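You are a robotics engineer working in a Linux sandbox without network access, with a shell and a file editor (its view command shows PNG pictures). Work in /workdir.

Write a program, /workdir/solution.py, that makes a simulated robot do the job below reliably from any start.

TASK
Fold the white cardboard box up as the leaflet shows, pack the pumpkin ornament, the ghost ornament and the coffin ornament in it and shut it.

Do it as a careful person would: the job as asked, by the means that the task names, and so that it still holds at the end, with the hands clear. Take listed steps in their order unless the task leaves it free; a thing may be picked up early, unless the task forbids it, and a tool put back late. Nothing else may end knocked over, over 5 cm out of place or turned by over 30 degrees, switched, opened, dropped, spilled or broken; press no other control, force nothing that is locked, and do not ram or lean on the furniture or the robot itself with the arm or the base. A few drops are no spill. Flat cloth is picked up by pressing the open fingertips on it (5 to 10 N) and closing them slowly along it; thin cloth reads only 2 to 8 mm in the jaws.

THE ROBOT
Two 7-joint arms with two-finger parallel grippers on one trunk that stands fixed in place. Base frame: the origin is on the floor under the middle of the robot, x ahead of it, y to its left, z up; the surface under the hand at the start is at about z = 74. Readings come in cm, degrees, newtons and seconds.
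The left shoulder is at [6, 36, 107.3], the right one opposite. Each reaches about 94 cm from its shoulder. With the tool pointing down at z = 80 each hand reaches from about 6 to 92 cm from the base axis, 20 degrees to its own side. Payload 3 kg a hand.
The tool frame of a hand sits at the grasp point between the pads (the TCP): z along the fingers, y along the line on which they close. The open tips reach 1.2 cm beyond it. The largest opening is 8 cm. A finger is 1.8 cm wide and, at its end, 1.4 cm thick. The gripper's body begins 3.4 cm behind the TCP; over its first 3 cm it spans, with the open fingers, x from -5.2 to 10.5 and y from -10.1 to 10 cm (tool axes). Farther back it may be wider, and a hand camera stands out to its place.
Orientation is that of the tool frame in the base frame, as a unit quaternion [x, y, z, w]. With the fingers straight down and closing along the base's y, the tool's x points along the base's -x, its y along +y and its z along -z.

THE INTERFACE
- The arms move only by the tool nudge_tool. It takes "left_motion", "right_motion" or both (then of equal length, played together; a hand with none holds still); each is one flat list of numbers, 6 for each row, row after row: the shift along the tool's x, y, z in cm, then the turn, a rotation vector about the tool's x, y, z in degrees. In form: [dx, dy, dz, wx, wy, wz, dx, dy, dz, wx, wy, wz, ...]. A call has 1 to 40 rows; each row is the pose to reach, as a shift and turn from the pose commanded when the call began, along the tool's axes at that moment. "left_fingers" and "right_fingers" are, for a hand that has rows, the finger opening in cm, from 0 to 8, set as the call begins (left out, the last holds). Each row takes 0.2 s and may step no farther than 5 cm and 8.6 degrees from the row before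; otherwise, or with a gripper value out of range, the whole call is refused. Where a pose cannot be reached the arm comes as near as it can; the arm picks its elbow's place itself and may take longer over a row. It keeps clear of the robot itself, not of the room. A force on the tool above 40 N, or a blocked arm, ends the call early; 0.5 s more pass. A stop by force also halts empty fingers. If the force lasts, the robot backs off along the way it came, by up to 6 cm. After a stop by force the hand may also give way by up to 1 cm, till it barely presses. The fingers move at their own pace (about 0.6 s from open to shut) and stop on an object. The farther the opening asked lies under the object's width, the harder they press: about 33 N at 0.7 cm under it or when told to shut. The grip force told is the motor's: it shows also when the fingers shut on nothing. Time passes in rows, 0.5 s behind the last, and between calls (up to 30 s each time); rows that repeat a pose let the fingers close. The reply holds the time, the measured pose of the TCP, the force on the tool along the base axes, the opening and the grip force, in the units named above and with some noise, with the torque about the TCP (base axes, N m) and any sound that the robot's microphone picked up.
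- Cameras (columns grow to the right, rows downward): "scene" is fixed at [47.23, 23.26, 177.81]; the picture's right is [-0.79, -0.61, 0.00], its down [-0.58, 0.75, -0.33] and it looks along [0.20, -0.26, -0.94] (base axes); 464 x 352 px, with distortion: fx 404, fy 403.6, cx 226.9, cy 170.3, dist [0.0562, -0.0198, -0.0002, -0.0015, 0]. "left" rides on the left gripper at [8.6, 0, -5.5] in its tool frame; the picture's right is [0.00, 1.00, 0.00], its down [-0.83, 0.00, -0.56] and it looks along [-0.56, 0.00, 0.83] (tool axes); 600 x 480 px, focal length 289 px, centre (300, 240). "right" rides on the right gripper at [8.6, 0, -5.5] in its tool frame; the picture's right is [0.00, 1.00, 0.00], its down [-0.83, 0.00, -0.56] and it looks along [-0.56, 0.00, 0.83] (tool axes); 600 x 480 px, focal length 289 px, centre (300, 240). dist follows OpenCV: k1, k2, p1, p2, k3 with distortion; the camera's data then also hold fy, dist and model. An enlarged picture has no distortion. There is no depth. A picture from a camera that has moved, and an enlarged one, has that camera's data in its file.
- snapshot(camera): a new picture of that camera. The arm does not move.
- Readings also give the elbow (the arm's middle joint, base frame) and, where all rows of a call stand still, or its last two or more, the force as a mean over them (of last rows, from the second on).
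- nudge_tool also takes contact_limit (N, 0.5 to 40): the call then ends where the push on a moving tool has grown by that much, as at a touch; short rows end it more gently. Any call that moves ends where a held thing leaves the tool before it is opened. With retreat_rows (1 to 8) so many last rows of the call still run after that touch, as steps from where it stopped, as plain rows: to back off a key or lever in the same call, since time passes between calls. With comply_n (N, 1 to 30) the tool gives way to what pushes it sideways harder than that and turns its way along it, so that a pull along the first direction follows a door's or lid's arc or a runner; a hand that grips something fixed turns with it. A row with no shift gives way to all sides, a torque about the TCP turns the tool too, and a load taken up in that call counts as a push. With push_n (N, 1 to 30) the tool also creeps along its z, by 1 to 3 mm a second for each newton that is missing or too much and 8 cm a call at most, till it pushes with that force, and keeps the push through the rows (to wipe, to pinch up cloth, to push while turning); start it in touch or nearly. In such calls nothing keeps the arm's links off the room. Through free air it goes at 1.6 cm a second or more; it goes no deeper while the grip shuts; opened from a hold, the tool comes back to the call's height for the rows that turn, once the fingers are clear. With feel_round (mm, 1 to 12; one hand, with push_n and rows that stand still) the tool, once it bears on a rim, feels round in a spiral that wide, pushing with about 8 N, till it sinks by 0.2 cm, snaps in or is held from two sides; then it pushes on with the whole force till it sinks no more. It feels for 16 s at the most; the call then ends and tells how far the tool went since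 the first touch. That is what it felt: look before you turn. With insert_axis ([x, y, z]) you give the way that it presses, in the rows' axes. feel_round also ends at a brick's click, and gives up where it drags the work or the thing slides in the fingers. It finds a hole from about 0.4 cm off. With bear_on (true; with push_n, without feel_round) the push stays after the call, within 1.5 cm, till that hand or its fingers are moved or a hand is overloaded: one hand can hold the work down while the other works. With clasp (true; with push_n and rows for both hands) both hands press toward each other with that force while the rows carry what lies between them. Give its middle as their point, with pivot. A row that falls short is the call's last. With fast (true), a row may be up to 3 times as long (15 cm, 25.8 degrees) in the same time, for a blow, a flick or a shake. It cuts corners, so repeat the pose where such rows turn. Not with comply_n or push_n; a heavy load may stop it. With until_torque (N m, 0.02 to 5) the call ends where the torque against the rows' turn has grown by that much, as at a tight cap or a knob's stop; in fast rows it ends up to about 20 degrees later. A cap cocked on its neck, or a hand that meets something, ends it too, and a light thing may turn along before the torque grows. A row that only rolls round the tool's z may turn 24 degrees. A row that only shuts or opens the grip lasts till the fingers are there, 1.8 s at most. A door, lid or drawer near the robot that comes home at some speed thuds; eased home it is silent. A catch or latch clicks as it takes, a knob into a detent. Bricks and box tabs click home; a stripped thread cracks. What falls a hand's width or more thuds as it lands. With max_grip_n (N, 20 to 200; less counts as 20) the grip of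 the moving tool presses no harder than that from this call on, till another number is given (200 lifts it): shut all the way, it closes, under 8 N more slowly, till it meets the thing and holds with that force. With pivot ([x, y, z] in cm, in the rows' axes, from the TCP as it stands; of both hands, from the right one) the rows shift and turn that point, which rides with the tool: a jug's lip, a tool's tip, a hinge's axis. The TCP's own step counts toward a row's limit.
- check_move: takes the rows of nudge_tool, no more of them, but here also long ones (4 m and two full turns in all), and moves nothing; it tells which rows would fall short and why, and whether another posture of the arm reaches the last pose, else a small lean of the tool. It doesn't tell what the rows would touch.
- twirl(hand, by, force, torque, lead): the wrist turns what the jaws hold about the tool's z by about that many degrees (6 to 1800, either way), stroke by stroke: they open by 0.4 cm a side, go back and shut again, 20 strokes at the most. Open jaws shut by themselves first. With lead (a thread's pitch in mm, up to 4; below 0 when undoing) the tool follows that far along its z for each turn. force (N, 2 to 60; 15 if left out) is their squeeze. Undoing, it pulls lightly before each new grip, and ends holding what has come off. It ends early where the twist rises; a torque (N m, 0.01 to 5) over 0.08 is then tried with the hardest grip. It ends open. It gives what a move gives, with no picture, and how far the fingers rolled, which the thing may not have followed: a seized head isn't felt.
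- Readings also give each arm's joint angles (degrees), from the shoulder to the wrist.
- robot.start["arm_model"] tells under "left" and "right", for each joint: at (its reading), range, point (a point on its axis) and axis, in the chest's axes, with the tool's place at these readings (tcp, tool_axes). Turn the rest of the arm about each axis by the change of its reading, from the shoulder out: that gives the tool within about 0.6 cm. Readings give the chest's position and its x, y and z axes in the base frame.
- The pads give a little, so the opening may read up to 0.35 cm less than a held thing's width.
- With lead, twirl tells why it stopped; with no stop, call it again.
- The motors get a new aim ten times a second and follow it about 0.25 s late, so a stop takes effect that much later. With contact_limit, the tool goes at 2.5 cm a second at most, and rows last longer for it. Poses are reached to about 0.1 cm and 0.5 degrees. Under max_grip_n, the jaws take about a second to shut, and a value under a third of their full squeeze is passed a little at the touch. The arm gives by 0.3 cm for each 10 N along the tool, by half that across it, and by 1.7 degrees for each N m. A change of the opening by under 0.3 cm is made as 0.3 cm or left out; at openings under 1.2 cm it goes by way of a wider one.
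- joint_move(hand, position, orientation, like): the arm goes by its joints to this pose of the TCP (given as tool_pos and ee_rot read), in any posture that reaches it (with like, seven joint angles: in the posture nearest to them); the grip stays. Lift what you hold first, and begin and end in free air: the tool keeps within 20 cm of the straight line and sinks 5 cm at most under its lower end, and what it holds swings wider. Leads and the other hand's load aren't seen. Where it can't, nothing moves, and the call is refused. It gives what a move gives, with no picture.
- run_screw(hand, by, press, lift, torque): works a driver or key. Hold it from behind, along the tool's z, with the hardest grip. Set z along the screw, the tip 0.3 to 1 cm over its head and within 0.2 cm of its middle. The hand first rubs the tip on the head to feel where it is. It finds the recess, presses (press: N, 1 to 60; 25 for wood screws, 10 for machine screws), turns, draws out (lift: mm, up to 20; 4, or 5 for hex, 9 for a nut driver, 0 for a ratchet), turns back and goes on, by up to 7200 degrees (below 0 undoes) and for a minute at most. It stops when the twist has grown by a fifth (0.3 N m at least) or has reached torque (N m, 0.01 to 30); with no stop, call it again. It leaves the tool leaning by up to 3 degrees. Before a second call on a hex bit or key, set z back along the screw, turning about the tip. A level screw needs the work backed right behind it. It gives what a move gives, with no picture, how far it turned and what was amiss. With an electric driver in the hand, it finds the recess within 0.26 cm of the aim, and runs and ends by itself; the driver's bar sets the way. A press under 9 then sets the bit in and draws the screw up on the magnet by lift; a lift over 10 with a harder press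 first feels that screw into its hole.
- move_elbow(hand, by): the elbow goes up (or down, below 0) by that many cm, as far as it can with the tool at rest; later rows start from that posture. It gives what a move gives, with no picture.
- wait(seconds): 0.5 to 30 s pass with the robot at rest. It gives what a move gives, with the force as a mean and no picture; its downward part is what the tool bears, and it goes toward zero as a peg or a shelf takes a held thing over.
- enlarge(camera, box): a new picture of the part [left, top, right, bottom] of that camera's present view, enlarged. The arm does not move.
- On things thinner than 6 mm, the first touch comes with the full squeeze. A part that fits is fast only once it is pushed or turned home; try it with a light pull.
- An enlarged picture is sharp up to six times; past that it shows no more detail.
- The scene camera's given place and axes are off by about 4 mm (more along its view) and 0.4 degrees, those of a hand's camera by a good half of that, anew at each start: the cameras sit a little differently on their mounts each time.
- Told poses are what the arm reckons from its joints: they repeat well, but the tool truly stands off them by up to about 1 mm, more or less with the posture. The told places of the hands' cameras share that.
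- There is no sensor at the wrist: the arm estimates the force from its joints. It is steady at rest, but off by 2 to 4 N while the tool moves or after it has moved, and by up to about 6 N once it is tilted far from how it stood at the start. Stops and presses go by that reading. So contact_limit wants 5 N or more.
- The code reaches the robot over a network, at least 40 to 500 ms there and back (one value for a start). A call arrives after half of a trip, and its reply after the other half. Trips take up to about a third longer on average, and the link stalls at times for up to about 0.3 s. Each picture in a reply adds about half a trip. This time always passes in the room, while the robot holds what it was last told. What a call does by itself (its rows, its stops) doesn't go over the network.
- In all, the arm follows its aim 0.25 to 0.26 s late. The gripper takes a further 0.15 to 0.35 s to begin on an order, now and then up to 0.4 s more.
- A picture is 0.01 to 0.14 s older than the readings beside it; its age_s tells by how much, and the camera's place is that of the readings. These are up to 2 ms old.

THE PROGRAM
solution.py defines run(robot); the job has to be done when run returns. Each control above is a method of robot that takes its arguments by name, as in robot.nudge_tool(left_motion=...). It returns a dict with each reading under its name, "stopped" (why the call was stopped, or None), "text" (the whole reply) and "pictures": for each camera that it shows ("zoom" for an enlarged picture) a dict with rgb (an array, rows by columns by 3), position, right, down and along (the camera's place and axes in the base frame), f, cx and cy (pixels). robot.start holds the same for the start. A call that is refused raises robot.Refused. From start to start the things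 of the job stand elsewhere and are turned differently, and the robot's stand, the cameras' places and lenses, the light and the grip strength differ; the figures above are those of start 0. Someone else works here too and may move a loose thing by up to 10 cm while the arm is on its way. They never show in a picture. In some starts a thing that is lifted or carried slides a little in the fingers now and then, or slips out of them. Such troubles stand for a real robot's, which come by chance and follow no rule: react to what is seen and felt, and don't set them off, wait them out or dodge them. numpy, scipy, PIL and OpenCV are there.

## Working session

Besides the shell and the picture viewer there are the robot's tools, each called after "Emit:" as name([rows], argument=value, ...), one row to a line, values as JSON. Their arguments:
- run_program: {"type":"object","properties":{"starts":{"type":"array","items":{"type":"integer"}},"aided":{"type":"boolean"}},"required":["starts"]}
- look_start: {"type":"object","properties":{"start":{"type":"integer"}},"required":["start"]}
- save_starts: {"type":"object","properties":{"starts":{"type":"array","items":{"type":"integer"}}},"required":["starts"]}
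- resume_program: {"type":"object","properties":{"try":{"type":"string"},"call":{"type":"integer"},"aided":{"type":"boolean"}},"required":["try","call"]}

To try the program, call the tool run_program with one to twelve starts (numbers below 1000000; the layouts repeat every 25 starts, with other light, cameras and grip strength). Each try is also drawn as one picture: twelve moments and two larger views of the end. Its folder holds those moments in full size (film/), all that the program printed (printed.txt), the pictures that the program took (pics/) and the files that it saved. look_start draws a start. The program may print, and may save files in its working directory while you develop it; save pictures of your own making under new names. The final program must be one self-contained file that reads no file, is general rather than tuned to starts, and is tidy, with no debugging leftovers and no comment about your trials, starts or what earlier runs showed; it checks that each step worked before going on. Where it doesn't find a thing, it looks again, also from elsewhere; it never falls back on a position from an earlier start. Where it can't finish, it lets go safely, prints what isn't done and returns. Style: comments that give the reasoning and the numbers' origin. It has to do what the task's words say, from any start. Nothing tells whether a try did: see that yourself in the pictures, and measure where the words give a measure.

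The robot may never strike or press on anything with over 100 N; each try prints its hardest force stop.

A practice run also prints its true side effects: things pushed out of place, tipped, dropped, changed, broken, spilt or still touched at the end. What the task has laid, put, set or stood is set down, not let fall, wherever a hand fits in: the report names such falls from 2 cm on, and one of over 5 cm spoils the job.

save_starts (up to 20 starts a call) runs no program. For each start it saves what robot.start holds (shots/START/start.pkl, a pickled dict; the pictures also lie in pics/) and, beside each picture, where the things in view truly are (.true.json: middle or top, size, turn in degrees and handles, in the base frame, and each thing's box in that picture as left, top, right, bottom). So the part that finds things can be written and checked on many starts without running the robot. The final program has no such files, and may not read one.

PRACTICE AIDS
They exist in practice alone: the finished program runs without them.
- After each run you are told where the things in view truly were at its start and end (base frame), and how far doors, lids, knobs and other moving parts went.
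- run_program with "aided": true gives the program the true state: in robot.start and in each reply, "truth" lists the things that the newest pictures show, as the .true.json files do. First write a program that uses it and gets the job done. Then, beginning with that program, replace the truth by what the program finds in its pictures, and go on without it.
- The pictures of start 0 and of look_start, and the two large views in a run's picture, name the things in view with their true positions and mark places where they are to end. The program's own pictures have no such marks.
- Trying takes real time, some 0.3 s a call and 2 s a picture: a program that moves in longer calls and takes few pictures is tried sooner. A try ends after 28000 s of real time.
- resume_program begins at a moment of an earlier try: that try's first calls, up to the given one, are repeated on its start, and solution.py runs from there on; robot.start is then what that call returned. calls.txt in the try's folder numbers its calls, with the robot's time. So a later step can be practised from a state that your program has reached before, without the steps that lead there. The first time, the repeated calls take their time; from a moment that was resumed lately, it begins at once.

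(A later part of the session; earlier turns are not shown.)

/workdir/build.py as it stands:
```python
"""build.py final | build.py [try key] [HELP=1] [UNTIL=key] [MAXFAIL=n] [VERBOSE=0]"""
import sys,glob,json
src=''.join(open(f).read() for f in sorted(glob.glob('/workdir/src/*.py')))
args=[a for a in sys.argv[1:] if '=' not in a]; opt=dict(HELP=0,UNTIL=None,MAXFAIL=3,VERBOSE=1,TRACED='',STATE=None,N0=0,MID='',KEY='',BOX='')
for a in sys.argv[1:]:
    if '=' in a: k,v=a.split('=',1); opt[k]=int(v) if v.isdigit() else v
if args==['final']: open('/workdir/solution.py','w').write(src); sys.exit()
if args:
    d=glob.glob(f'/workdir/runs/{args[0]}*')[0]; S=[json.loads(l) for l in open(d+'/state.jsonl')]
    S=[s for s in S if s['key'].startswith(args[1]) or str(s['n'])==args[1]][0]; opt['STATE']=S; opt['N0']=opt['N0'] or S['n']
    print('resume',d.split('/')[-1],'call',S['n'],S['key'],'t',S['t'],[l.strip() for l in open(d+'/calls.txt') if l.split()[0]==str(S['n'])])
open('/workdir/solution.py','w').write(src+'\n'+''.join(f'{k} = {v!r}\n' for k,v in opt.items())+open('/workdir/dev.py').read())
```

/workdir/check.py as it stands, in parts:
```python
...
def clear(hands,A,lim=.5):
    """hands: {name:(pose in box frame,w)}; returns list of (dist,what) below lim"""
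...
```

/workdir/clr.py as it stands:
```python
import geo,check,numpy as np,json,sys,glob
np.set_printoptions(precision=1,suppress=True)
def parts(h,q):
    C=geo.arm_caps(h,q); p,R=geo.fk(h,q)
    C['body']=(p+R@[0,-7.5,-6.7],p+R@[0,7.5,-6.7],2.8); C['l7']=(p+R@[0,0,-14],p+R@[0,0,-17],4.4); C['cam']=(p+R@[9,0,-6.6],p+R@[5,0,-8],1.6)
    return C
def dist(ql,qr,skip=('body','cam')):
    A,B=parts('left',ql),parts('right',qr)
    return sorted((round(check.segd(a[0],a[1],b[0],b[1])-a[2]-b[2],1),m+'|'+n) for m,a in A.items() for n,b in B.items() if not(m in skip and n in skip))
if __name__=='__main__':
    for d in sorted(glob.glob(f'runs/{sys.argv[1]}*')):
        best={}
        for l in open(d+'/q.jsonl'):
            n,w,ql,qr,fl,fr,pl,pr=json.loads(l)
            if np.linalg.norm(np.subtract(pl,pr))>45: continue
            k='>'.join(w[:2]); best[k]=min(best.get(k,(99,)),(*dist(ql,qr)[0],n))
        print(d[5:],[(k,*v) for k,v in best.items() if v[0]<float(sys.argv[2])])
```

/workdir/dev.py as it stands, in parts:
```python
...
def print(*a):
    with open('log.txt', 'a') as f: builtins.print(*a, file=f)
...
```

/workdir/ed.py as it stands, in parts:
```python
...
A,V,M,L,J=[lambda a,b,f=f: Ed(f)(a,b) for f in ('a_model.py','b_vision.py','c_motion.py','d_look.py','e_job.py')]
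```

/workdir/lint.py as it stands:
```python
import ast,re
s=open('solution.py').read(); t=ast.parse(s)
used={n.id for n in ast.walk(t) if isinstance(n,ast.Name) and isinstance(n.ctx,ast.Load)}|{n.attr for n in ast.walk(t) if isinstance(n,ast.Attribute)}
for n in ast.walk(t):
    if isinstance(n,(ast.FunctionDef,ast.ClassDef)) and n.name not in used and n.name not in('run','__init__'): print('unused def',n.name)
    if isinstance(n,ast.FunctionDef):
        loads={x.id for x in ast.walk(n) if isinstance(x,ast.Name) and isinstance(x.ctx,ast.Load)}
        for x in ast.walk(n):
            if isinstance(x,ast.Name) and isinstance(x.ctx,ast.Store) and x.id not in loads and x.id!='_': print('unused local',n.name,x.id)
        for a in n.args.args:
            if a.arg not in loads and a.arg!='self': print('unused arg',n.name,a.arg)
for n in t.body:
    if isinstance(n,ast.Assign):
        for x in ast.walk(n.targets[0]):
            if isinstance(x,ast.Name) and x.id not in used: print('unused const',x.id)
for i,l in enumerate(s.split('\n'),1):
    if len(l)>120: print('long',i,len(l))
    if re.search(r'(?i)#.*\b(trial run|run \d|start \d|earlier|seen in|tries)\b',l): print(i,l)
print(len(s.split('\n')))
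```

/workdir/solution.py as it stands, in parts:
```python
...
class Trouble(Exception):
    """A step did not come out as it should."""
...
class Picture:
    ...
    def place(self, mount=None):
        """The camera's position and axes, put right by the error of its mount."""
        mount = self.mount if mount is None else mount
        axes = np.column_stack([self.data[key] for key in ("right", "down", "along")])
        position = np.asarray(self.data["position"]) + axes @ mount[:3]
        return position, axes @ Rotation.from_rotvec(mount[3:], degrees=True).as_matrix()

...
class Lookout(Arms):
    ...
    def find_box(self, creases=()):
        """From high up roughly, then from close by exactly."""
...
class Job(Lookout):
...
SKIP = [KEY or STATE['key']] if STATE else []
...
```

```bash
cd /workdir && cat runs/082_start292/printed.txt | cut -c1-160; sed -n '310,372p' runs/082_start292/calls.txt | awk '{printf "%s:%s ", $1, $4}'; echo; cat ed.py; python3 - <<'E'
import json
for l in open('/workdir/runs/083_start292/state.jsonl'):
    s=json.loads(l); print(s['key'],s['n'],[round(x,1) for x in s['box'][:3]])
E
```

```text
Trying to raise the back wall: the right hand fell short of a pose
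Trying to raise the back wall: stopped in row 4 (left hand): the force on the tool passed its limit at 42 N (the readings are from after the stop); the commande
Trying to raise the back wall: stopped in row 4 (left hand): the force on the tool passed its limit at 48 N (the readings are from after the stop); the commande
Trying to raise the back wall: stopped in row 4 (left hand): the force on the tool passed its limit at 46 N (the readings are from after the stop); the commande
Not done: raise the back wall; lay the lid back; fold the flap and the wings; pack the pumpkin; pack the ghost; pack the coffin; shut the lid; take the hands aw
310:nudge_tool 311:nudge_tool 312:nudge_tool 313:nudge_tool 314:nudge_tool 315:nudge_tool 316:nudge_tool 317:nudge_tool 318:nudge_tool 319:nudge_tool 320:nudge_tool 321:nudge_tool 322:joint_move 323:nudge_tool 324:nudge_tool 325:nudge_tool 326:joint_move 327:nudge_tool 328:wait 329:snapshot 330:nudge_tool 331:nudge_tool 332:nudge_tool 333:joint_move 334:nudge_tool 335:wait 336:snapshot 337:nudge_tool 338:nudge_tool 339:nudge_tool 340:joint_move 341:nudge_tool 342:wait 343:snapshot 344:nudge_tool 345:nudge_tool 346:nudge_tool 347:joint_move 348:nudge_tool 349:wait 350:snapshot 351:nudge_tool 352:nudge_tool 353:nudge_tool 354:joint_move 355:nudge_tool 356:nudge_tool 357:nudge_tool 358:nudge_tool 359:nudge_tool 360:nudge_tool 361:nudge_tool 362:nudge_tool 363:nudge_tool 364:nudge_tool 365:nudge_tool 366:nudge_tool 367:joint_move 368:nudge_tool 369:nudge_tool 370:nudge_tool 371:joint_move 372:nudge_tool 
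class Ed:
    def __init__(s,f): s.f='/workdir/src/'+f; s.s=open(s.f).read()
    def __call__(s,a,b):
        assert s.s.count(a)==1,(a,s.s.count(a)); s.s=s.s.replace(a,b); open(s.f,'w').write(s.s)
A,V,M,L,J=[lambda a,b,f=f: Ed(f)(a,b) for f in ('a_model.py','b_vision.py','c_motion.py','d_look.py','e_job.py')]
raise_sides[] 48 [64.7, 13.9, -148.3]
fold_ears[1] 149 [60.5, 10.3, -178.5]
fold_ears[-1] 181 [60.5, 10.4, -178.4]
lock_front_wall[] 213 [60.5, 10.2, -178.5]
raise_back_wall[] 296 [60.8, 9.9, -178.8]
lay_lid_back[] 334 [63.8, 19.4, -178.8]
fold_lid_panels[] 357 [63.9, 19.4, -178.3]
pack['pumpkin'] 434 [64.0, 19.5, -178.5]
pack['ghost'] 483 [63.6, 9.2, -179.5]
pack['coffin'] 519 [63.6, 9.2, -179.6]
pack['coffin'] 583 [63.6, 9.2, -179.3]
```

```bash
cd /workdir && python3 - <<'E'
from ed import *
J("- on_top.place[2] + 0.05","- on_top.place[2] + 0.09")
E
cat > x7.py <<'E'

def _again(name, creases):
    f = getattr(Job, name)
    def g(s, *a):
        if not SKIP or SKIP[0].startswith(name): s.find_box(creases)
        return f(s, *a)
    setattr(Job, name, g)
for _n, _c in (('fold_ears', ()), ('raise_back_wall', ['back wall']), ('lay_lid_back', ['back wall']), ('fold_lid_panels', ['flap', 'far wing', 'near wing']), ('shut', ['back wall', 'lid', 'flap'])): _again(_n, _c)
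E
python3 build.py 083_start292 raise_back_wall N0=354 MID=slide_clear BOX=63.8,26,-179 MAXFAIL=2 && cat x7.py >> solution.py
```

```text
resume 083_start292 call 296 raise_back_wall[] t 611.5 ['296 611.5 s nudge_tool']
```

Emit:
resume_program(try="082_start292", call=354, aided=true)

```text
start 292: the program ran to its end; ended at 1655 s after 485 calls; force stops 0; side effects: none; picture: runs/088_start292/film.png
truly, at the start (base frame, cm): white cardboard box middle [64.8, 13.9, 74.1], turned -149.0 degrees; pumpkin ornament middle [78.5, -32.6, 75.8], turned 77.0 degrees; white cardboard box inside top [64.9, 13.7, 74.3], turned -149.0 degrees; ghost ornament middle [70.1, -30.7, 75.8], turned 77.0 degrees; coffin ornament middle [61.6, -28.7, 75.8], turned 77.0 degrees; ornament board middle [70.1, -30.7, 74.4], turned 77.0 degrees; white cardboard box front wall middle [59.2, 22.9, 74.1], turned to -0.0 degrees (shut 90.0, open 0.0); white cardboard box right lid wing middle [68.0, -8.8, 74.1], turned to 0.0 degrees (shut 90.0, open 0.0); white cardboard box wall top middle [57.8, 25.3, 74.1], turned to -0.0 degrees (shut 90.0, open 0.0); white cardboard box left front ear middle [67.8, 28.3, 74.1], turned to -0.0 degrees (shut 90.0, open 0.0); white cardboard box left side middle [73.4, 19.2, 74.1], turned to -0.0 degrees (shut 90.0, open 0.0); white cardboard box inner wall middle [56.3, 27.7, 74.1], turned to 0.0 degrees (shut 90.0, open 0.0); white cardboard box right front ear middle [50.5, 17.8, 74.1], turned to -0.0 degrees (shut 90.0, open 0.0); white cardboard box right side middle [56.1, 8.6, 74.1], turned to -0.0 degrees (shut 90.0, open 0.0); white cardboard box right back ear middle [61.7, -0.4, 74.1], turned to 0.0 degrees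 (shut 90.0, open 0.0); pumpkin lid middle [78.6, -46.5, 77.7], turned -90.0 degrees
truly, at the end (base frame, cm): white cardboard box middle [63.5, 9.1, 74.1], turned -179.0 degrees; pumpkin ornament middle [66.6, 7.4, 75.2], turned 94.0 degrees; white cardboard box inside top [63.5, 8.9, 74.3], turned -179.0 degrees; ghost ornament middle [60.3, 6.8, 75.2], turned 90.0 degrees; coffin ornament middle [62.0, 12.3, 75.2], turned 172.0 degrees; folded orange t-shirt middle [70.7, 44.9, 77.1], turned -89.0 degrees; white cardboard box wall top middle [63.5, 16.9, 79.1], turned to 89.0 degrees (shut 90.0, open 0.0); folded orange t-shirt middle [71.6, 45.0, 75.0], turned -91.0 degrees; white cardboard box front wall middle [63.5, 17.3, 76.6], turned to 89.5 degrees (shut 90.0, open 0.0); ornament board middle [70.2, -30.7, 74.4], turned 77.0 degrees; white cardboard box inner wall middle [63.5, 16.6, 76.6], turned to 91.5 degrees (shut 90.0, open 0.0); white cardboard box right side middle [55.9, 9.0, 76.6], turned to 89.5 degrees (shut 90.0, open 0.0); white cardboard box right lid wing middle [56.5, 8.6, 76.9], turned to 94.1 degrees (shut 90.0, open 0.0)
truly, parts that move: white cardboard box front wall turns from 90 (shut) to 0 (open) degrees: -0 at the start, -0.1 to 90.6 on the way, 89.5 at the end; white cardboard box right lid wing turns from 90 (shut) to 0 (open) degrees: 0 at the start, 0 to 162.9 on the way, 94.1 at the end; white cardboard box wall top turns from 90 (shut) to 0 (open) degrees: -0 at the start, -0 to 89 on the way, 89 at the end; white cardboard box left front ear turns from 90 (shut) to 0 (open) degrees: -0 at the start, -11 to 157.1 on the way, 89.6 at the end; white cardboard box left side turns from 90 (shut) to 0 (open) degrees: -0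 at the start, -0 to 141.5 on the way, 89.5 at the end; white cardboard box inner wall turns from 90 (shut) to 0 (open) degrees: 0 at the start, 0 to 109.7 on the way, 91.5 at the end; white cardboard box right front ear turns from 90 (shut) to 0 (open) degrees: -0 at the start, -14.8 to 158.6 on the way, 89.6 at the end; white cardboard box right side turns from 90 (shut) to 0 (open) degrees: -0 at the start, -0 to 143.3 on the way, 89.5 at the end
```

```bash
cd /workdir && grep -n "==\|Trying\|Not done\|The box\|STOP\|^end\|look" runs/088_start292/log.txt | cut -c1-130 | head -60; python3 clr.py 088 4.6 | sed 's/np.float64//g' | cut -c1-400
```

```text
1:  [390] look l s0.75 (60.6,27.2,-179) e[ 0.04 -0.05 -0.09] BW=39/37
2:== [390] raise_back_wall[] t786
3:  [401] look l s0.93 (63.6,19.6,-180) e[-0.04 -0.01  0.23]
6:  [426] look l s0.80 (63.6,19.5,-179) e[-0.05  0.02  0.7 ] IW=91/95 BW=41/36 lid=3/3
7:  [462] look l s0.80 (63.7,19.5,-179) e[-0.03  0.02  0.62] IW=91/95 BW=42/41 lid=2/3
8:== [462] lay_lid_back[] t939
11:  [485] look l s0.92 (63.7,19.5,-179) e[ 0.01 -0.05 -0.07] WT=88/82 IW=91/96 BW=0/1 lid=3/2
12:  [521] look l s0.79 (63.8,19.6,-179) e[ 0.07 -0.03 -0.2 ] WT=88/82 IW=91/96 lid=3/2
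13:== [521] fold_lid_panels[] t1055
15:  [535] look r s1.00 (63.7,19.6,-179) e[-0.   -0.03 -0.07] WT=88/82 IW=91/96 lid=-0/0
24:  [574] look r s0.97 (63.9,19.8,-180) e[0.04 0.05 0.49] WT=88/82 IW=91/97 lid=0/0 fw=96/96 nw=96/96
28:  [596] look r s0.98 (64.0,19.8,-180) e[0.   0.04 0.21] WT=88/82 IW=91/97 lid=0/0 flap=62/63
29:== [598] pack['pumpkin'] t1225
30:  [611] look l s0.91 (63.5,9.2,-180) e[-0.01 -0.06  0.49] WT=88/82 IW=91/97 lid=-0/1
35:  [631] look l s0.87 (63.5,9.3,-180) e[ 0.04 -0.04  0.48] WT=88/82 IW=91/97 lid=-0/1
39:== [647] pack['ghost'] t1305
44:  [668] look l s0.87 (63.5,9.3,-180) e[ 0.03 -0.03  0.48] WT=88/82 IW=91/97 lid=-0/1
48:== [684] pack['coffin'] t1357
53:  [705] look l s0.88 (63.5,9.3,-180) e[ 0.04 -0.04  0.44] WT=88/82 IW=91/97 lid=-0/1
57:  [756] look l s0.80 (63.6,9.2,-179) e[ 0.05 -0.07  0.52] WT=88/82 IW=91/97 BW=0/0 lid=1/1 flap=62/63
58:== [756] shut[] t1474
59:  [761] look l s0.89 (63.5,9.2,-180) e[ 0.02 -0.06  0.43] WT=88/82 IW=91/97 lid=0/1
67:  [815] look r s0.83 (63.6,9.1,-179) e[-0.01  0.02 -0.04] WT=88/81 IW=91/98 BW=87/88 lid=94/94 flap=30/86
70:  [831] look r s0.84 (63.6,9.1,-179) e[ 0.09 -0.03 -0.06] BW=87/88 lid=93/94 flap=36/84
71:The box is folded, packed and shut.
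72:end [839] t1655 box(64,9,-179) FW=90 BW=88 lid=94 flap=84 fw=94 nw=94
088_start292 [('fold_lid_panels>fold_wing', (4.3), 'wrist|cam', 569)]
```

```bash
cd /workdir && cat > x8.py <<'E'

_rb = Job.raise_back_wall; _first = [1]
def _g(s):
    if _first:
        _first.pop(); SKIP.clear(); raise Trouble('forced')
    return _rb(s)
Job.raise_back_wall = _g
E
python3 build.py 083_start292 raise_back_wall N0=314 MID=slide_clear BOX=63.8,19.4,-179 MAXFAIL=2 UNTIL=lay_lid_back && cat x8.py >> solution.py
```

```text
resume 083_start292 call 296 raise_back_wall[] t 611.5 ['296 611.5 s nudge_tool']
```

Emit:
resume_program(try="082_start292", call=314, aided=true)

```text
start 292: the program ran to its end; ended at 797 s after 67 calls; force stops 0; side effects: none; picture: runs/089_start292/film.png
truly, at the start (base frame, cm): white cardboard box middle [64.8, 13.9, 74.1], turned -149.0 degrees; pumpkin ornament middle [78.5, -32.6, 75.8], turned 77.0 degrees; white cardboard box inside top [64.9, 13.7, 74.3], turned -149.0 degrees; ghost ornament middle [70.1, -30.7, 75.8], turned 77.0 degrees; coffin ornament middle [61.6, -28.7, 75.8], turned 77.0 degrees; ornament board middle [70.1, -30.7, 74.4], turned 77.0 degrees; white cardboard box front wall middle [59.2, 22.9, 74.1], turned to -0.0 degrees (shut 90.0, open 0.0); white cardboard box right lid wing middle [68.0, -8.8, 74.1], turned to 0.0 degrees (shut 90.0, open 0.0); white cardboard box wall top middle [57.8, 25.3, 74.1], turned to -0.0 degrees (shut 90.0, open 0.0); white cardboard box left front ear middle [67.8, 28.3, 74.1], turned to -0.0 degrees (shut 90.0, open 0.0); white cardboard box left side middle [73.4, 19.2, 74.1], turned to -0.0 degrees (shut 90.0, open 0.0); white cardboard box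 inner wall middle [56.3, 27.7, 74.1], turned to 0.0 degrees (shut 90.0, open 0.0); white cardboard box right front ear middle [50.5, 17.8, 74.1], turned to -0.0 degrees (shut 90.0, open 0.0); white cardboard box right side middle [56.1, 8.6, 74.1], turned to -0.0 degrees (shut 90.0, open 0.0); white cardboard box right back ear middle [61.7, -0.4, 74.1], turned to 0.0 degrees (shut 90.0, open 0.0); pumpkin lid middle [78.6, -46.5, 77.7], turned -90.0 degrees
truly, at the end (base frame, cm): white cardboard box middle [63.5, 19.2, 74.1], turned -180.0 degrees; pumpkin ornament middle [78.5, -32.6, 75.8], turned 77.0 degrees; white cardboard box inside top [63.5, 19.0, 74.3], turned -180.0 degrees; ghost ornament middle [70.1, -30.7, 75.8], turned 77.0 degrees; coffin ornament middle [61.6, -28.7, 75.8], turned 77.0 degrees; white cardboard box lid flap middle [63.7, -6.1, 88.2], turned to -13.5 degrees (shut 90.0, open 0.0); white cardboard box wall top middle [63.5, 27.1, 79.1], turned to 84.3 degrees (shut 90.0, open 0.0); white cardboard box inner wall middle [63.5, 26.7, 76.7], turned to 94.9 degrees (shut 90.0, open 0.0); white cardboard box front wall middle [63.5, 27.4, 76.6], turned to 89.4 degrees (shut 90.0, open 0.0); white cardboard box lid middle [63.6, 1.5, 82.3], turned to -0.1 degrees (shut 90.0, open 0.0); white cardboard box right lid wing middle [54.6, 1.2, 82.5], turned to 0.0 degrees (shut 90.0, open 0.0); white cardboard box left lid wing middle [72.7, 1.3, 82.5], turned to 0.1 degrees (shut 90.0, open 0.0); white cardboard box left side middle [71.2, 19.3, 76.6], turned to 89.1 degrees (shut 90.0, open 0.0); white cardboard box right side middle [55.8, 19.1, 76.6], turned to 89.1 degrees (shut 90.0, open 0.0); folded orange t-shirt middle [70.6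, 44.6, 77.1], turned -89.0 degrees; white cardboard box left back ear middle [68.5, 11.4, 76.6], turned to 90.0 degrees (shut 90.0, open 0.0)
truly, parts that move: white cardboard box front wall turns from 90 (shut) to 0 (open) degrees: -0 at the start, -0.1 to 90.6 on the way, 89.4 at the end; white cardboard box right lid wing turns from 90 (shut) to 0 (open) degrees: 0 at the start, 0 to 0 on the way, 0 at the end; white cardboard box wall top turns from 90 (shut) to 0 (open) degrees: -0 at the start, -0 to 88.9 on the way, 84.3 at the end; white cardboard box left front ear turns from 90 (shut) to 0 (open) degrees: -0 at the start, -11 to 157.1 on the way, 89.6 at the end; white cardboard box left side turns from 90 (shut) to 0 (open) degrees: -0 at the start, -0 to 141.5 on the way, 89.1 at the end; white cardboard box inner wall turns from 90 (shut) to 0 (open) degrees: 0 at the start, 0 to 109.7 on the way, 94.9 at the end; white cardboard box right front ear turns from 90 (shut) to 0 (open) degrees: -0 at the start, -14.8 to 158.6 on the way, 89.6 at the end; white cardboard box right side turns from 90 (shut) to 0 (open) degrees: -0 at the start, -0 to 143.3 on the way, 89.1 at the end
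```

```bash
cd /workdir && cut -c1-170 runs/089_start292/log.txt
```

```text
Trying to raise the back wall: forced
   at _g off[0.6 0.4] FW=90 WT=87 IW=94 lid=6 flap=-36 FS=89 FFE=90 NS=89 NFE=90 {'l': array([63.65, 27.75, 78.26]), 'r': array([63.93, 12.43, 95.71])}
  [356] look l s0.81 (63.4,19.2,-180) e[ 0.04 -0.    0.09] BW=32/33
== [356] raise_back_wall[] t741
  [366] tilt_box 15/14 off[0.1 0.3] flap=-14 FBE=90 NBE=90
  [369] tilt_box 0/0 lid=-1
  [381] look l s0.81 (63.5,19.2,-179) e[-0.02 -0.03  0.71] BW=41/33 lid=-1/-0
dev stop
end [381] t797 box(64,19,-180) FW=89 BW=33 lid=-0 flap=-14 fw=0 nw=0
```

```bash
cd /workdir && python3 build.py final && python3 lint.py; wc -l solution.py; tail -5 solution.py; grep -n "truth\|open(\|pickle\|import os" solution.py; rm -rf src_090 && cp -r src src_090 && cp solution.py final_090.py
```

```text
1795
1794 solution.py
                job.let_go()
        else:
            print("Not done:", "; ".join(entry[0] for entry in plan[number:]))
            return
    print("The box is folded, packed and shut.")
```

Emit:
run_program(starts=[306,307,309,310,311,312,314,315,316,317,320,321])

```text
start 306: the program ran to its end; ended at 1294 s after 631 calls; force stops 0; side effects: none; picture: runs/090_start306/film.png
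truly, at the start (base frame, cm): white cardboard box middle [69.9, 18.0, 74.1], turned -175.0 degrees; pumpkin ornament middle [61.1, -19.3, 75.8], turned -95.0 degrees; white cardboard box inside top [69.9, 17.8, 74.3], turned -175.0 degrees; ghost ornament middle [69.6, -20.1, 75.8], turned -95.0 degrees; coffin ornament middle [78.4, -20.9, 75.8], turned -95.0 degrees; white cardboard box right side middle [59.8, 17.1, 74.1], turned to -0.0 degrees (shut 90.0, open 0.0); white cardboard box right front ear middle [58.8, 27.8, 74.1], turned to -0.0 degrees (shut 90.0, open 0.0); white cardboard box right back ear middle [60.8, 6.5, 74.1], turned to 0.0 degrees (shut 90.0, open 0.0); white cardboard box front wall middle [68.9, 28.5, 74.1], turned to -0.0 degrees (shut 90.0, open 0.0); white cardboard box back wall middle [70.8, 7.4, 74.1], turned to -0.0 degrees (shut 90.0, open 0.0); white cardboard box wall top middle [68.7, 31.3, 74.1], turned to -0.0 degrees (shut 90.0, open 0.0); white cardboard box inner wall middle [68.4, 34.1, 74.1], turned to 0.0 degrees (shut 90.0, open 0.0); white cardboard box right lid wing middle [62.7, -3.8, 74.1], turned to 0.0 degrees (shut 90.0, open 0.0); ornament board middle [69.6, -20.1, 74.4], turned -95.0 degrees; white cardboard box left side middle [79.9, 18.9, 74.1], turned to -0.0 degrees (shut 90.0, open 0.0); white cardboard box lid middle [71.7, -2.7, 74.1], turned to 0.0 degrees (shut 90.0, open 0.0)
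truly, at the end (base frame, cm): white cardboard box middle [59.0, 18.2, 74.1], turned -180.0 degrees; pumpkin ornament middle [62.0, 16.3, 75.2], turned -87.0 degrees; white cardboard box inside top [59.0, 18.1, 74.3], turned -180.0 degrees; ghost ornament middle [55.5, 15.8, 75.2], turned -91.0 degrees; coffin ornament middle [57.4, 21.2, 75.2], turned 6.0 degrees; white cardboard box wall top middle [59.0, 26.1, 79.0], turned to 91.5 degrees (shut 90.0, open 0.0); white cardboard box front wall middle [59.0, 26.4, 76.6], turned to 89.5 degrees (shut 90.0, open 0.0); white cardboard box inner wall middle [59.0, 25.8, 76.6], turned to 89.0 degrees (shut 90.0, open 0.0); white cardboard box lid flap middle [59.0, 25.3, 76.5], turned to 83.8 degrees (shut 90.0, open 0.0); white cardboard box right side middle [51.3, 18.2, 76.6], turned to 89.6 degrees (shut 90.0, open 0.0); white cardboard box right lid wing middle [51.9, 17.8, 76.9], turned to 94.2 degrees (shut 90.0, open 0.0); white cardboard box lid middle [59.0, 17.5, 78.8], turned to 94.4 degrees (shut 90.0, open 0.0); folded orange t-shirt middle [70.6, 54.6, 77.1], turned -89.0 degrees; white cardboard box right back ear middle [54.1, 10.4, 76.6], turned to 89.4 degrees (shut 90.0, open 0.0); white cardboard box left lid wing middle [66.1, 17.8, 76.9], turned to 93.9 degrees (shut 90.0, open 0.0); white cardboard box left side middle [66.7, 18.2, 76.6], turned to 89.6 degrees (shut 90.0, open 0.0)
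truly, parts that move: white cardboard box right side turns from 90 (shut) to 0 (open) degrees: -0 at the start, -0 to 143 on the way, 89.6 at the end; white cardboard box right front ear turns from 90 (shut) to 0 (open) degrees: -0 at the start, -14.3 to 157.5 on the way, 89.6 at the end; white cardboard box right back ear turns from 90 (shut) to 0 (open) degrees: 0 at the start, -14.5 to 155.9 on the way, 89.4 at the end; white cardboard box front wall turns from 90 (shut) to 0 (open) degrees: -0 at the start, -0 to 90.6 on the way, 89.5 at the end; white cardboard box back wall turns from 90 (shut) to 0 (open) degrees: -0 at the start, -1.7 to 90.5 on the way, 87.6 at the end; white cardboard box wall top turns from 90 (shut) to 0 (open) degrees: -0 at the start, -0 to 97.6 on the way, 91.5 at the end; white cardboard box inner wall turns from 90 (shut) to 0 (open) degrees: 0 at the start, 0 to 106.2 on the way, 89 at the end; white cardboard box right lid wing turns from 90 (shut) to 0 (open) degrees: 0 at the start, 0 to 161 on the way, 94.2 at the end
The box is folded, packed and shut.

start 307: the program ran to its end; ended at 1225 s after 630 calls; force stops 0; side effects: none; picture: runs/090_start307/film.png
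truly, at the start (base frame, cm): white cardboard box middle [67.4, 16.0, 74.1], turned -173.0 degrees; pumpkin ornament middle [60.8, -21.3, 75.8], turned -88.0 degrees; white cardboard box inside top [67.4, 15.9, 74.3], turned -173.0 degrees; ghost ornament middle [69.4, -21.1, 75.8], turned -88.0 degrees; coffin ornament middle [78.2, -20.8, 75.8], turned -88.0 degrees; ornament board middle [69.4, -21.1, 74.4], turned -88.0 degrees; pumpkin lid middle [78.6, -36.5, 77.7], turned -90.0 degrees; white cardboard box right front ear middle [56.1, 25.5, 74.1], turned to -0.0 degrees (shut 90.0, open 0.0); white cardboard box front wall middle [66.1, 26.6, 74.1], turned to -0.0 degrees (shut 90.0, open 0.0); white cardboard box wall top middle [65.8, 29.3, 74.1], turned to -0.0 degrees (shut 90.0, open 0.0); white cardboard box inner wall middle [65.4, 32.1, 74.1], turned to 0.0 degrees (shut 90.0, open 0.0); white cardboard box right side middle [57.3, 14.8, 74.1], turned to -0.0 degrees (shut 90.0, open 0.0); white cardboard box lid flap middle [71.0, -14.1, 74.1], turned to 0.0 degrees (shut 90.0, open 0.0); plywood bat middle [85.8, -36.5, 77.6], turned -90.0 degrees; white cardboard box left front ear middle [76.1, 27.9, 74.1], turned to -0.0 degrees (shut 90.0, open 0.0); white cardboard box left side middle [77.4, 17.2, 74.1], turned to -0.0 degrees (shut 90.0, open 0.0)
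truly, at the end (base frame, cm): white cardboard box middle [60.6, 16.1, 74.1], turned -180.0 degrees; pumpkin ornament middle [63.5, 14.0, 75.2], turned -89.0 degrees; white cardboard box inside top [60.6, 15.9, 74.3], turned -180.0 degrees; ghost ornament middle [57.4, 13.6, 75.2], turned -88.0 degrees; coffin ornament middle [58.9, 18.9, 75.2], turned 1.0 degrees; white cardboard box wall top middle [60.6, 23.9, 79.0], turned to 92.1 degrees (shut 90.0, open 0.0); white cardboard box front wall middle [60.6, 24.2, 76.6], turned to 89.5 degrees (shut 90.0, open 0.0); white cardboard box inner wall middle [60.6, 23.6, 76.6], turned to 88.5 degrees (shut 90.0, open 0.0); white cardboard box right side middle [52.9, 16.1, 76.6], turned to 89.5 degrees (shut 90.0, open 0.0); white cardboard box right lid wing middle [53.5, 15.6, 76.9], turned to 92.6 degrees (shut 90.0, open 0.0); white cardboard box lid middle [60.6, 15.4, 78.8], turned to 94.3 degrees (shut 90.0, open 0.0); folded orange t-shirt middle [70.6, 54.6, 77.1], turned -89.0 degrees; folded orange t-shirt middle [71.6, 55.0, 75.0], turned -91.0 degrees; white cardboard box right back ear middle [55.7, 8.2, 76.6], turned to 89.4 degrees (shut 90.0, open 0.0)
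truly, parts that move: white cardboard box right front ear turns from 90 (shut) to 0 (open) degrees: -0 at the start, -15.1 to 158 on the way, 89.6 at the end; white cardboard box front wall turns from 90 (shut) to 0 (open) degrees: -0 at the start, -0 to 90.6 on the way, 89.5 at the end; white cardboard box wall top turns from 90 (shut) to 0 (open) degrees: -0 at the start, -0 to 97.7 on the way, 92.1 at the end; white cardboard box inner wall turns from 90 (shut) to 0 (open) degrees: 0 at the start, 0 to 109 on the way, 88.5 at the end; white cardboard box right side turns from 90 (shut) to 0 (open) degrees: -0 at the start, -0 to 143.4 on the way, 89.5 at the end; white cardboard box lid flap turns from 90 (shut) to 0 (open) degrees: 0 at the start, 0 to 107.8 on the way, 83.8 at the end; white cardboard box left front ear turns from 90 (shut) to 0 (open) degrees: -0 at the start, -11 to 158.3 on the way, 89.6 at the end; white cardboard box left side turns from 90 (shut) to 0 (open) degrees: -0 at the start, -0 to 141.5 on the way, 89.5 at the end
The box is folded, packed and shut.

start 309: the program ran to its end; ended at 1263 s after 634 calls; force stops 0; side effects: none; picture: runs/090_start309/film.png
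truly, at the start (base frame, cm): white cardboard box middle [70.4, 23.5, 74.1], turned 171.0 degrees; pumpkin ornament middle [64.4, -22.5, 75.8], turned -87.0 degrees; white cardboard box inside top [70.4, 23.4, 74.3], turned 171.0 degrees; ghost ornament middle [72.9, -22.0, 75.8], turned -87.0 degrees; coffin ornament middle [81.7, -21.5, 75.8], turned -87.0 degrees; white cardboard box right side middle [60.4, 25.1, 74.1], turned to -0.0 degrees (shut 90.0, open 0.0); white cardboard box right back ear middle [58.8, 14.7, 74.1], turned to 0.0 degrees (shut 90.0, open 0.0); white cardboard box right front ear middle [62.1, 35.7, 74.1], turned to -0.0 degrees (shut 90.0, open 0.0); white cardboard box back wall middle [68.8, 13.0, 74.1], turned to -0.0 degrees (shut 90.0, open 0.0); white cardboard box front wall middle [72.1, 34.0, 74.1], turned to -0.0 degrees (shut 90.0, open 0.0); white cardboard box right lid wing middle [58.2, 4.2, 74.1], turned to 0.0 degrees (shut 90.0, open 0.0); white cardboard box wall top middle [72.5, 36.8, 74.1], turned to -0.0 degrees (shut 90.0, open 0.0); white cardboard box inner wall middle [72.9, 39.5, 74.1], turned to 0.0 degrees (shut 90.0, open 0.0); ornament board middle [72.9, -22.0, 74.4], turned -87.0 degrees; white cardboard box left side middle [80.4, 22.0, 74.1], turned to -0.0 degrees (shut 90.0, open 0.0); white cardboard box lid middle [67.2, 3.1, 74.1], turned to 0.0 degrees (shut 90.0, open 0.0)
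truly, at the end (base frame, cm): white cardboard box middle [61.3, 15.0, 74.1], turned 180.0 degrees; pumpkin ornament middle [64.4, 13.2, 75.2], turned -94.0 degrees; white cardboard box inside top [61.3, 14.8, 74.3], turned 180.0 degrees; ghost ornament middle [58.0, 12.7, 75.2], turned -91.0 degrees; coffin ornament middle [59.6, 17.9, 75.2], turned 0.0 degrees; white cardboard box wall top middle [61.3, 22.9, 79.0], turned to 90.9 degrees (shut 90.0, open 0.0); white cardboard box front wall middle [61.3, 23.2, 76.6], turned to 89.5 degrees (shut 90.0, open 0.0); white cardboard box inner wall middle [61.3, 22.5, 76.6], turned to 89.6 degrees (shut 90.0, open 0.0); white cardboard box right side middle [53.6, 15.0, 76.6], turned to 89.5 degrees (shut 90.0, open 0.0); white cardboard box right lid wing middle [54.2, 14.6, 76.9], turned to 93.8 degrees (shut 90.0, open 0.0); white cardboard box lid middle [61.3, 14.3, 78.8], turned to 94.4 degrees (shut 90.0, open 0.0); folded orange t-shirt middle [70.6, 54.6, 77.1], turned -89.0 degrees; folded orange t-shirt middle [71.6, 55.0, 75.0], turned -91.0 degrees
truly, parts that move: white cardboard box right side turns from 90 (shut) to 0 (open) degrees: -0 at the start, -0 to 142.5 on the way, 89.5 at the end; white cardboard box right back ear turns from 90 (shut) to 0 (open) degrees: 0 at the start, -13.4 to 158 on the way, 89.4 at the end; white cardboard box right front ear turns from 90 (shut) to 0 (open) degrees: -0 at the start, -13.1 to 159 on the way, 89.6 at the end; white cardboard box back wall turns from 90 (shut) to 0 (open) degrees: -0 at the start, -1.8 to 90.5 on the way, 87.6 at the end; white cardboard box front wall turns from 90 (shut) to 0 (open) degrees: -0 at the start, -0 to 90.6 on the way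, 89.5 at the end; white cardboard box right lid wing turns from 90 (shut) to 0 (open) degrees: 0 at the start, 0 to 163 on the way, 93.8 at the end; white cardboard box wall top turns from 90 (shut) to 0 (open) degrees: -0 at the start, -0 to 97.8 on the way, 90.9 at the end; white cardboard box inner wall turns from 90 (shut) to 0 (open) degrees: 0 at the start, 0 to 106.1 on the way, 89.6 at the end
The box is folded, packed and shut.

start 310: the program ran to its end; ended at 1336 s after 696 calls; force stops 0; side effects: none; picture: runs/090_start310/film.png
truly, at the start (base frame, cm): white cardboard box middle [74.2, 13.9, 74.1], turned 156.0 degrees; pumpkin ornament middle [64.1, -22.3, 75.8], turned -95.0 degrees; white cardboard box inside top [74.1, 13.7, 74.3], turned 156.0 degrees; ghost ornament middle [72.7, -23.1, 75.8], turned -95.0 degrees; coffin ornament middle [81.4, -23.8, 75.8], turned -95.0 degrees; white cardboard box right side middle [65.0, 18.1, 74.1], turned to -0.0 degrees (shut 90.0, open 0.0); white cardboard box lid flap middle [61.6, -13.8, 74.1], turned to 0.0 degrees (shut 90.0, open 0.0); white cardboard box right front ear middle [69.4, 27.8, 74.1], turned to -0.0 degrees (shut 90.0, open 0.0); white cardboard box right back ear middle [60.6, 8.4, 74.1], turned to 0.0 degrees (shut 90.0, open 0.0); ornament board middle [72.7, -23.1, 74.4], turned -95.0 degrees; pumpkin lid middle [78.6, -36.5, 77.7], turned -90.0 degrees; white cardboard box front wall middle [78.6, 23.6, 74.1], turned to -0.0 degrees (shut 90.0, open 0.0); white cardboard box back wall middle [69.8, 4.2, 74.1], turned to -0.0 degrees (shut 90.0, open 0.0); white cardboard box lid middle [65.6, -5.0, 74.1], turned to 0.0 degrees (shut 90.0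, open 0.0); white cardboard box right lid wing middle [57.2, -1.5, 74.1], turned to 0.0 degrees (shut 90.0, open 0.0); white cardboard box wall top middle [79.7, 26.1, 74.1], turned to -0.0 degrees (shut 90.0, open 0.0)
truly, at the end (base frame, cm): white cardboard box middle [61.6, 14.9, 74.1], turned -180.0 degrees; pumpkin ornament middle [64.7, 13.1, 75.2], turned -87.0 degrees; white cardboard box inside top [61.6, 14.7, 74.3], turned -180.0 degrees; ghost ornament middle [58.3, 12.5, 75.2], turned -90.0 degrees; coffin ornament middle [59.8, 17.9, 75.2], turned 1.0 degrees; white cardboard box wall top middle [61.6, 22.7, 79.0], turned to 91.1 degrees (shut 90.0, open 0.0); white cardboard box front wall middle [61.6, 23.0, 76.6], turned to 89.5 degrees (shut 90.0, open 0.0); white cardboard box inner wall middle [61.6, 22.4, 76.6], turned to 89.4 degrees (shut 90.0, open 0.0); white cardboard box right side middle [54.0, 14.8, 76.6], turned to 89.5 degrees (shut 90.0, open 0.0); white cardboard box right lid wing middle [54.6, 14.4, 76.9], turned to 94.4 degrees (shut 90.0, open 0.0); white cardboard box lid middle [61.6, 14.2, 78.8], turned to 94.2 degrees (shut 90.0, open 0.0); folded orange t-shirt middle [70.6, 54.6, 77.1], turned -89.0 degrees; folded orange t-shirt middle [71.6, 55.0, 75.0], turned -91.0 degrees
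truly, parts that move: white cardboard box right side turns from 90 (shut) to 0 (open) degrees: -0 at the start, -0 to 138.8 on the way, 89.5 at the end; white cardboard box lid flap turns from 90 (shut) to 0 (open) degrees: 0 at the start, 0 to 109.5 on the way, 84 at the end; white cardboard box right front ear turns from 90 (shut) to 0 (open) degrees: -0 at the start, -6 to 157 on the way, 89.6 at the end; white cardboard box right back ear turns from 90 (shut) to 0 (open) degrees: 0 at the start, -6.2 to 155.5 on the way, 89.4 at the end; white cardboard box front wall turns from 90 (shut) to 0 (open) degrees: -0 at the start, -0 to 90.5 on the way, 89.5 at the end; white cardboard box back wall turns from 90 (shut) to 0 (open) degrees: -0 at the start, -0.5 to 90.5 on the way, 87.6 at the end; white cardboard box lid turns from 90 (shut) to 0 (open) degrees: 0 at the start, -3.3 to 94.2 on the way, 94.2 at the end; white cardboard box right lid wing turns from 90 (shut) to 0 (open) degrees: 0 at the start, 0 to 163.6 on the way, 94.4 at the end
Trying to pack the coffin: the fingers did not get the coffin
The box is folded, packed and shut.

start 311: the program ran to its end; ended at 1447 s after 693 calls; force stops 0; side effects: none; picture: runs/090_start311/film.png
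truly, at the start (base frame, cm): white cardboard box middle [67.1, 22.7, 74.1], turned 174.0 degrees; pumpkin ornament middle [58.1, -20.1, 75.8], turned -88.0 degrees; white cardboard box inside top [67.0, 22.5, 74.3], turned 174.0 degrees; ghost ornament middle [66.7, -19.8, 75.8], turned -88.0 degrees; coffin ornament middle [75.5, -19.5, 75.8], turned -88.0 degrees; white cardboard box right side middle [57.0, 23.8, 74.1], turned to -0.0 degrees (shut 90.0, open 0.0); white cardboard box right front ear middle [58.1, 34.4, 74.1], turned to -0.0 degrees (shut 90.0, open 0.0); white cardboard box front wall middle [68.2, 33.3, 74.1], turned to -0.0 degrees (shut 90.0, open 0.0); white cardboard box wall top middle [68.4, 36.1, 74.1], turned to -0.0 degrees (shut 90.0, open 0.0); ornament board middle [66.7, -19.8, 74.4], turned -88.0 degrees; white cardboard box inner wall middle [68.7, 38.8, 74.1], turned to 0.0 degrees (shut 90.0, open 0.0); white cardboard box right back ear middle [55.9, 13.2, 74.1], turned to 0.0 degrees (shut 90.0, open 0.0); white cardboard box back wall middle [66.0, 12.1, 74.1], turned to -0.0 degrees (shut 90.0, open 0.0); white cardboard box left side middle [77.1, 21.7, 74.1], turned to -0.0 degrees (shut 90.0, open 0.0); white cardboard box left front ear middle [78.2, 32.4, 74.1], turned to -0.0 degrees (shut 90.0, open 0.0); white cardboard box lid flap middle [63.9, -7.5, 74.1], turned to 0.0 degrees (shut 90.0, open 0.0)
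truly, at the end (base frame, cm): white cardboard box middle [59.3, 17.4, 74.1], turned -180.0 degrees; pumpkin ornament middle [62.3, 15.5, 75.2], turned -95.0 degrees; white cardboard box inside top [59.3, 17.3, 74.3], turned -180.0 degrees; ghost ornament middle [55.9, 15.0, 75.2], turned -91.0 degrees; coffin ornament middle [57.5, 20.7, 75.2], turned 1.0 degrees; white cardboard box wall top middle [59.2, 25.3, 79.0], turned to 91.7 degrees (shut 90.0, open 0.0); white cardboard box front wall middle [59.2, 25.6, 76.6], turned to 89.5 degrees (shut 90.0, open 0.0); white cardboard box inner wall middle [59.2, 24.9, 76.6], turned to 88.8 degrees (shut 90.0, open 0.0); white cardboard box right side middle [51.6, 17.4, 76.6], turned to 89.5 degrees (shut 90.0, open 0.0); white cardboard box right lid wing middle [52.2, 16.9, 76.9], turned to 94.4 degrees (shut 90.0, open 0.0); white cardboard box lid middle [59.3, 16.7, 78.8], turned to 94.4 degrees (shut 90.0, open 0.0); folded orange t-shirt middle [70.6, 54.6, 77.1], turned -89.0 degrees; white cardboard box right back ear middle [54.4, 9.6, 76.6], turned to 89.5 degrees (shut 90.0, open 0.0); folded orange t-shirt middle [71.6, 55.0, 75.0], turned -91.0 degrees; white cardboard box left lid wing middle [66.3, 17.0, 76.9], turned to 94.4 degrees (shut 90.0, open 0.0); ornament board middle [66.7, -19.8, 74.4], turned -88.0 degrees
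truly, parts that move: white cardboard box right side turns from 90 (shut) to 0 (open) degrees: -0 at the start, -0 to 143.3 on the way, 89.5 at the end; white cardboard box right front ear turns from 90 (shut) to 0 (open) degrees: -0 at the start, -14.7 to 158.3 on the way, 89.6 at the end; white cardboard box front wall turns from 90 (shut) to 0 (open) degrees: -0 at the start, -0 to 90.6 on the way, 89.5 at the end; white cardboard box wall top turns from 90 (shut) to 0 (open) degrees: -0 at the start, -0 to 97.8 on the way, 91.7 at the end; white cardboard box inner wall turns from 90 (shut) to 0 (open) degrees: 0 at the start, -0.1 to 105.5 on the way, 88.8 at the end; white cardboard box right back ear turns from 90 (shut) to 0 (open) degrees: 0 at the start, -15 to 158 on the way, 89.5 at the end; white cardboard box back wall turns from 90 (shut) to 0 (open) degrees: -0 at the start, -0.1 to 90.5 on the way, 87.6 at the end; white cardboard box left side turns from 90 (shut) to 0 (open) degrees: -0 at the start, -0 to 142 on the way, 89.5 at the end
Trying to pack the coffin: the fingers did not get the coffin
The box is folded, packed and shut.

start 312: the program ran to its end; ended at 1252 s after 635 calls; force stops 0; side effects: none; picture: runs/090_start312/film.png
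truly, at the start (base frame, cm): white cardboard box middle [73.1, 16.3, 74.1], turned 151.0 degrees; pumpkin ornament middle [62.3, -21.7, 75.8], turned -99.0 degrees; white cardboard box inside top [73.0, 16.2, 74.3], turned 151.0 degrees; ghost ornament middle [70.8, -23.0, 75.8], turned -99.0 degrees; coffin ornament middle [79.4, -24.4, 75.8], turned -99.0 degrees; ornament board middle [70.8, -23.0, 74.4], turned -99.0 degrees; pumpkin lid middle [78.6, -36.5, 77.7], turned -90.0 degrees; plywood bat middle [85.8, -36.5, 77.6], turned -90.0 degrees; white cardboard box lid flap middle [58.5, -10.3, 74.1], turned to 0.0 degrees (shut 90.0, open 0.0); white cardboard box right side middle [64.2, 21.2, 74.1], turned to -0.0 degrees (shut 90.0, open 0.0); white cardboard box right back ear middle [59.2, 11.9, 74.1], turned to 0.0 degrees (shut 90.0, open 0.0); white cardboard box back wall middle [68.0, 7.0, 74.1], turned to -0.0 degrees (shut 90.0, open 0.0); hopper parts board middle [87.6, -36.5, 75.0], turned -90.0 degrees; white cardboard box right front ear middle [69.4, 30.6, 74.1], turned to -0.0 degrees (shut 90.0, open 0.0); hopper tube middle [92.8, -36.5, 81.0], turned -90.0 degrees; white cardboard box left lid wing middle [70.9, -6.5, 74.1], turned to 0.0 degrees (shut 90.0, open 0.0)
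truly, at the end (base frame, cm): white cardboard box middle [60.9, 15.9, 74.1], turned -180.0 degrees; pumpkin ornament middle [64.1, 13.9, 75.2], turned -91.0 degrees; white cardboard box inside top [60.9, 15.7, 74.3], turned -180.0 degrees; ghost ornament middle [57.5, 13.4, 75.2], turned -90.0 degrees; coffin ornament middle [59.1, 18.9, 75.2], turned 3.0 degrees; white cardboard box wall top middle [60.8, 23.7, 79.1], turned to 89.2 degrees (shut 90.0, open 0.0); white cardboard box front wall middle [60.8, 24.1, 76.6], turned to 89.5 degrees (shut 90.0, open 0.0); white cardboard box inner wall middle [60.8, 23.4, 76.6], turned to 91.4 degrees (shut 90.0, open 0.0); white cardboard box right side middle [53.2, 15.8, 76.6], turned to 89.6 degrees (shut 90.0, open 0.0); white cardboard box right lid wing middle [53.8, 15.4, 76.9], turned to 94.1 degrees (shut 90.0, open 0.0); white cardboard box lid middle [60.9, 15.2, 78.7], turned to 94.6 degrees (shut 90.0, open 0.0); folded orange t-shirt middle [70.6, 54.6, 77.1], turned -89.0 degrees; folded orange t-shirt middle [71.6, 55.0, 75.0], turned -91.0 degrees; white cardboard box right back ear middle [56.0, 8.0, 76.6], turned to 89.5 degrees (shut 90.0, open 0.0)
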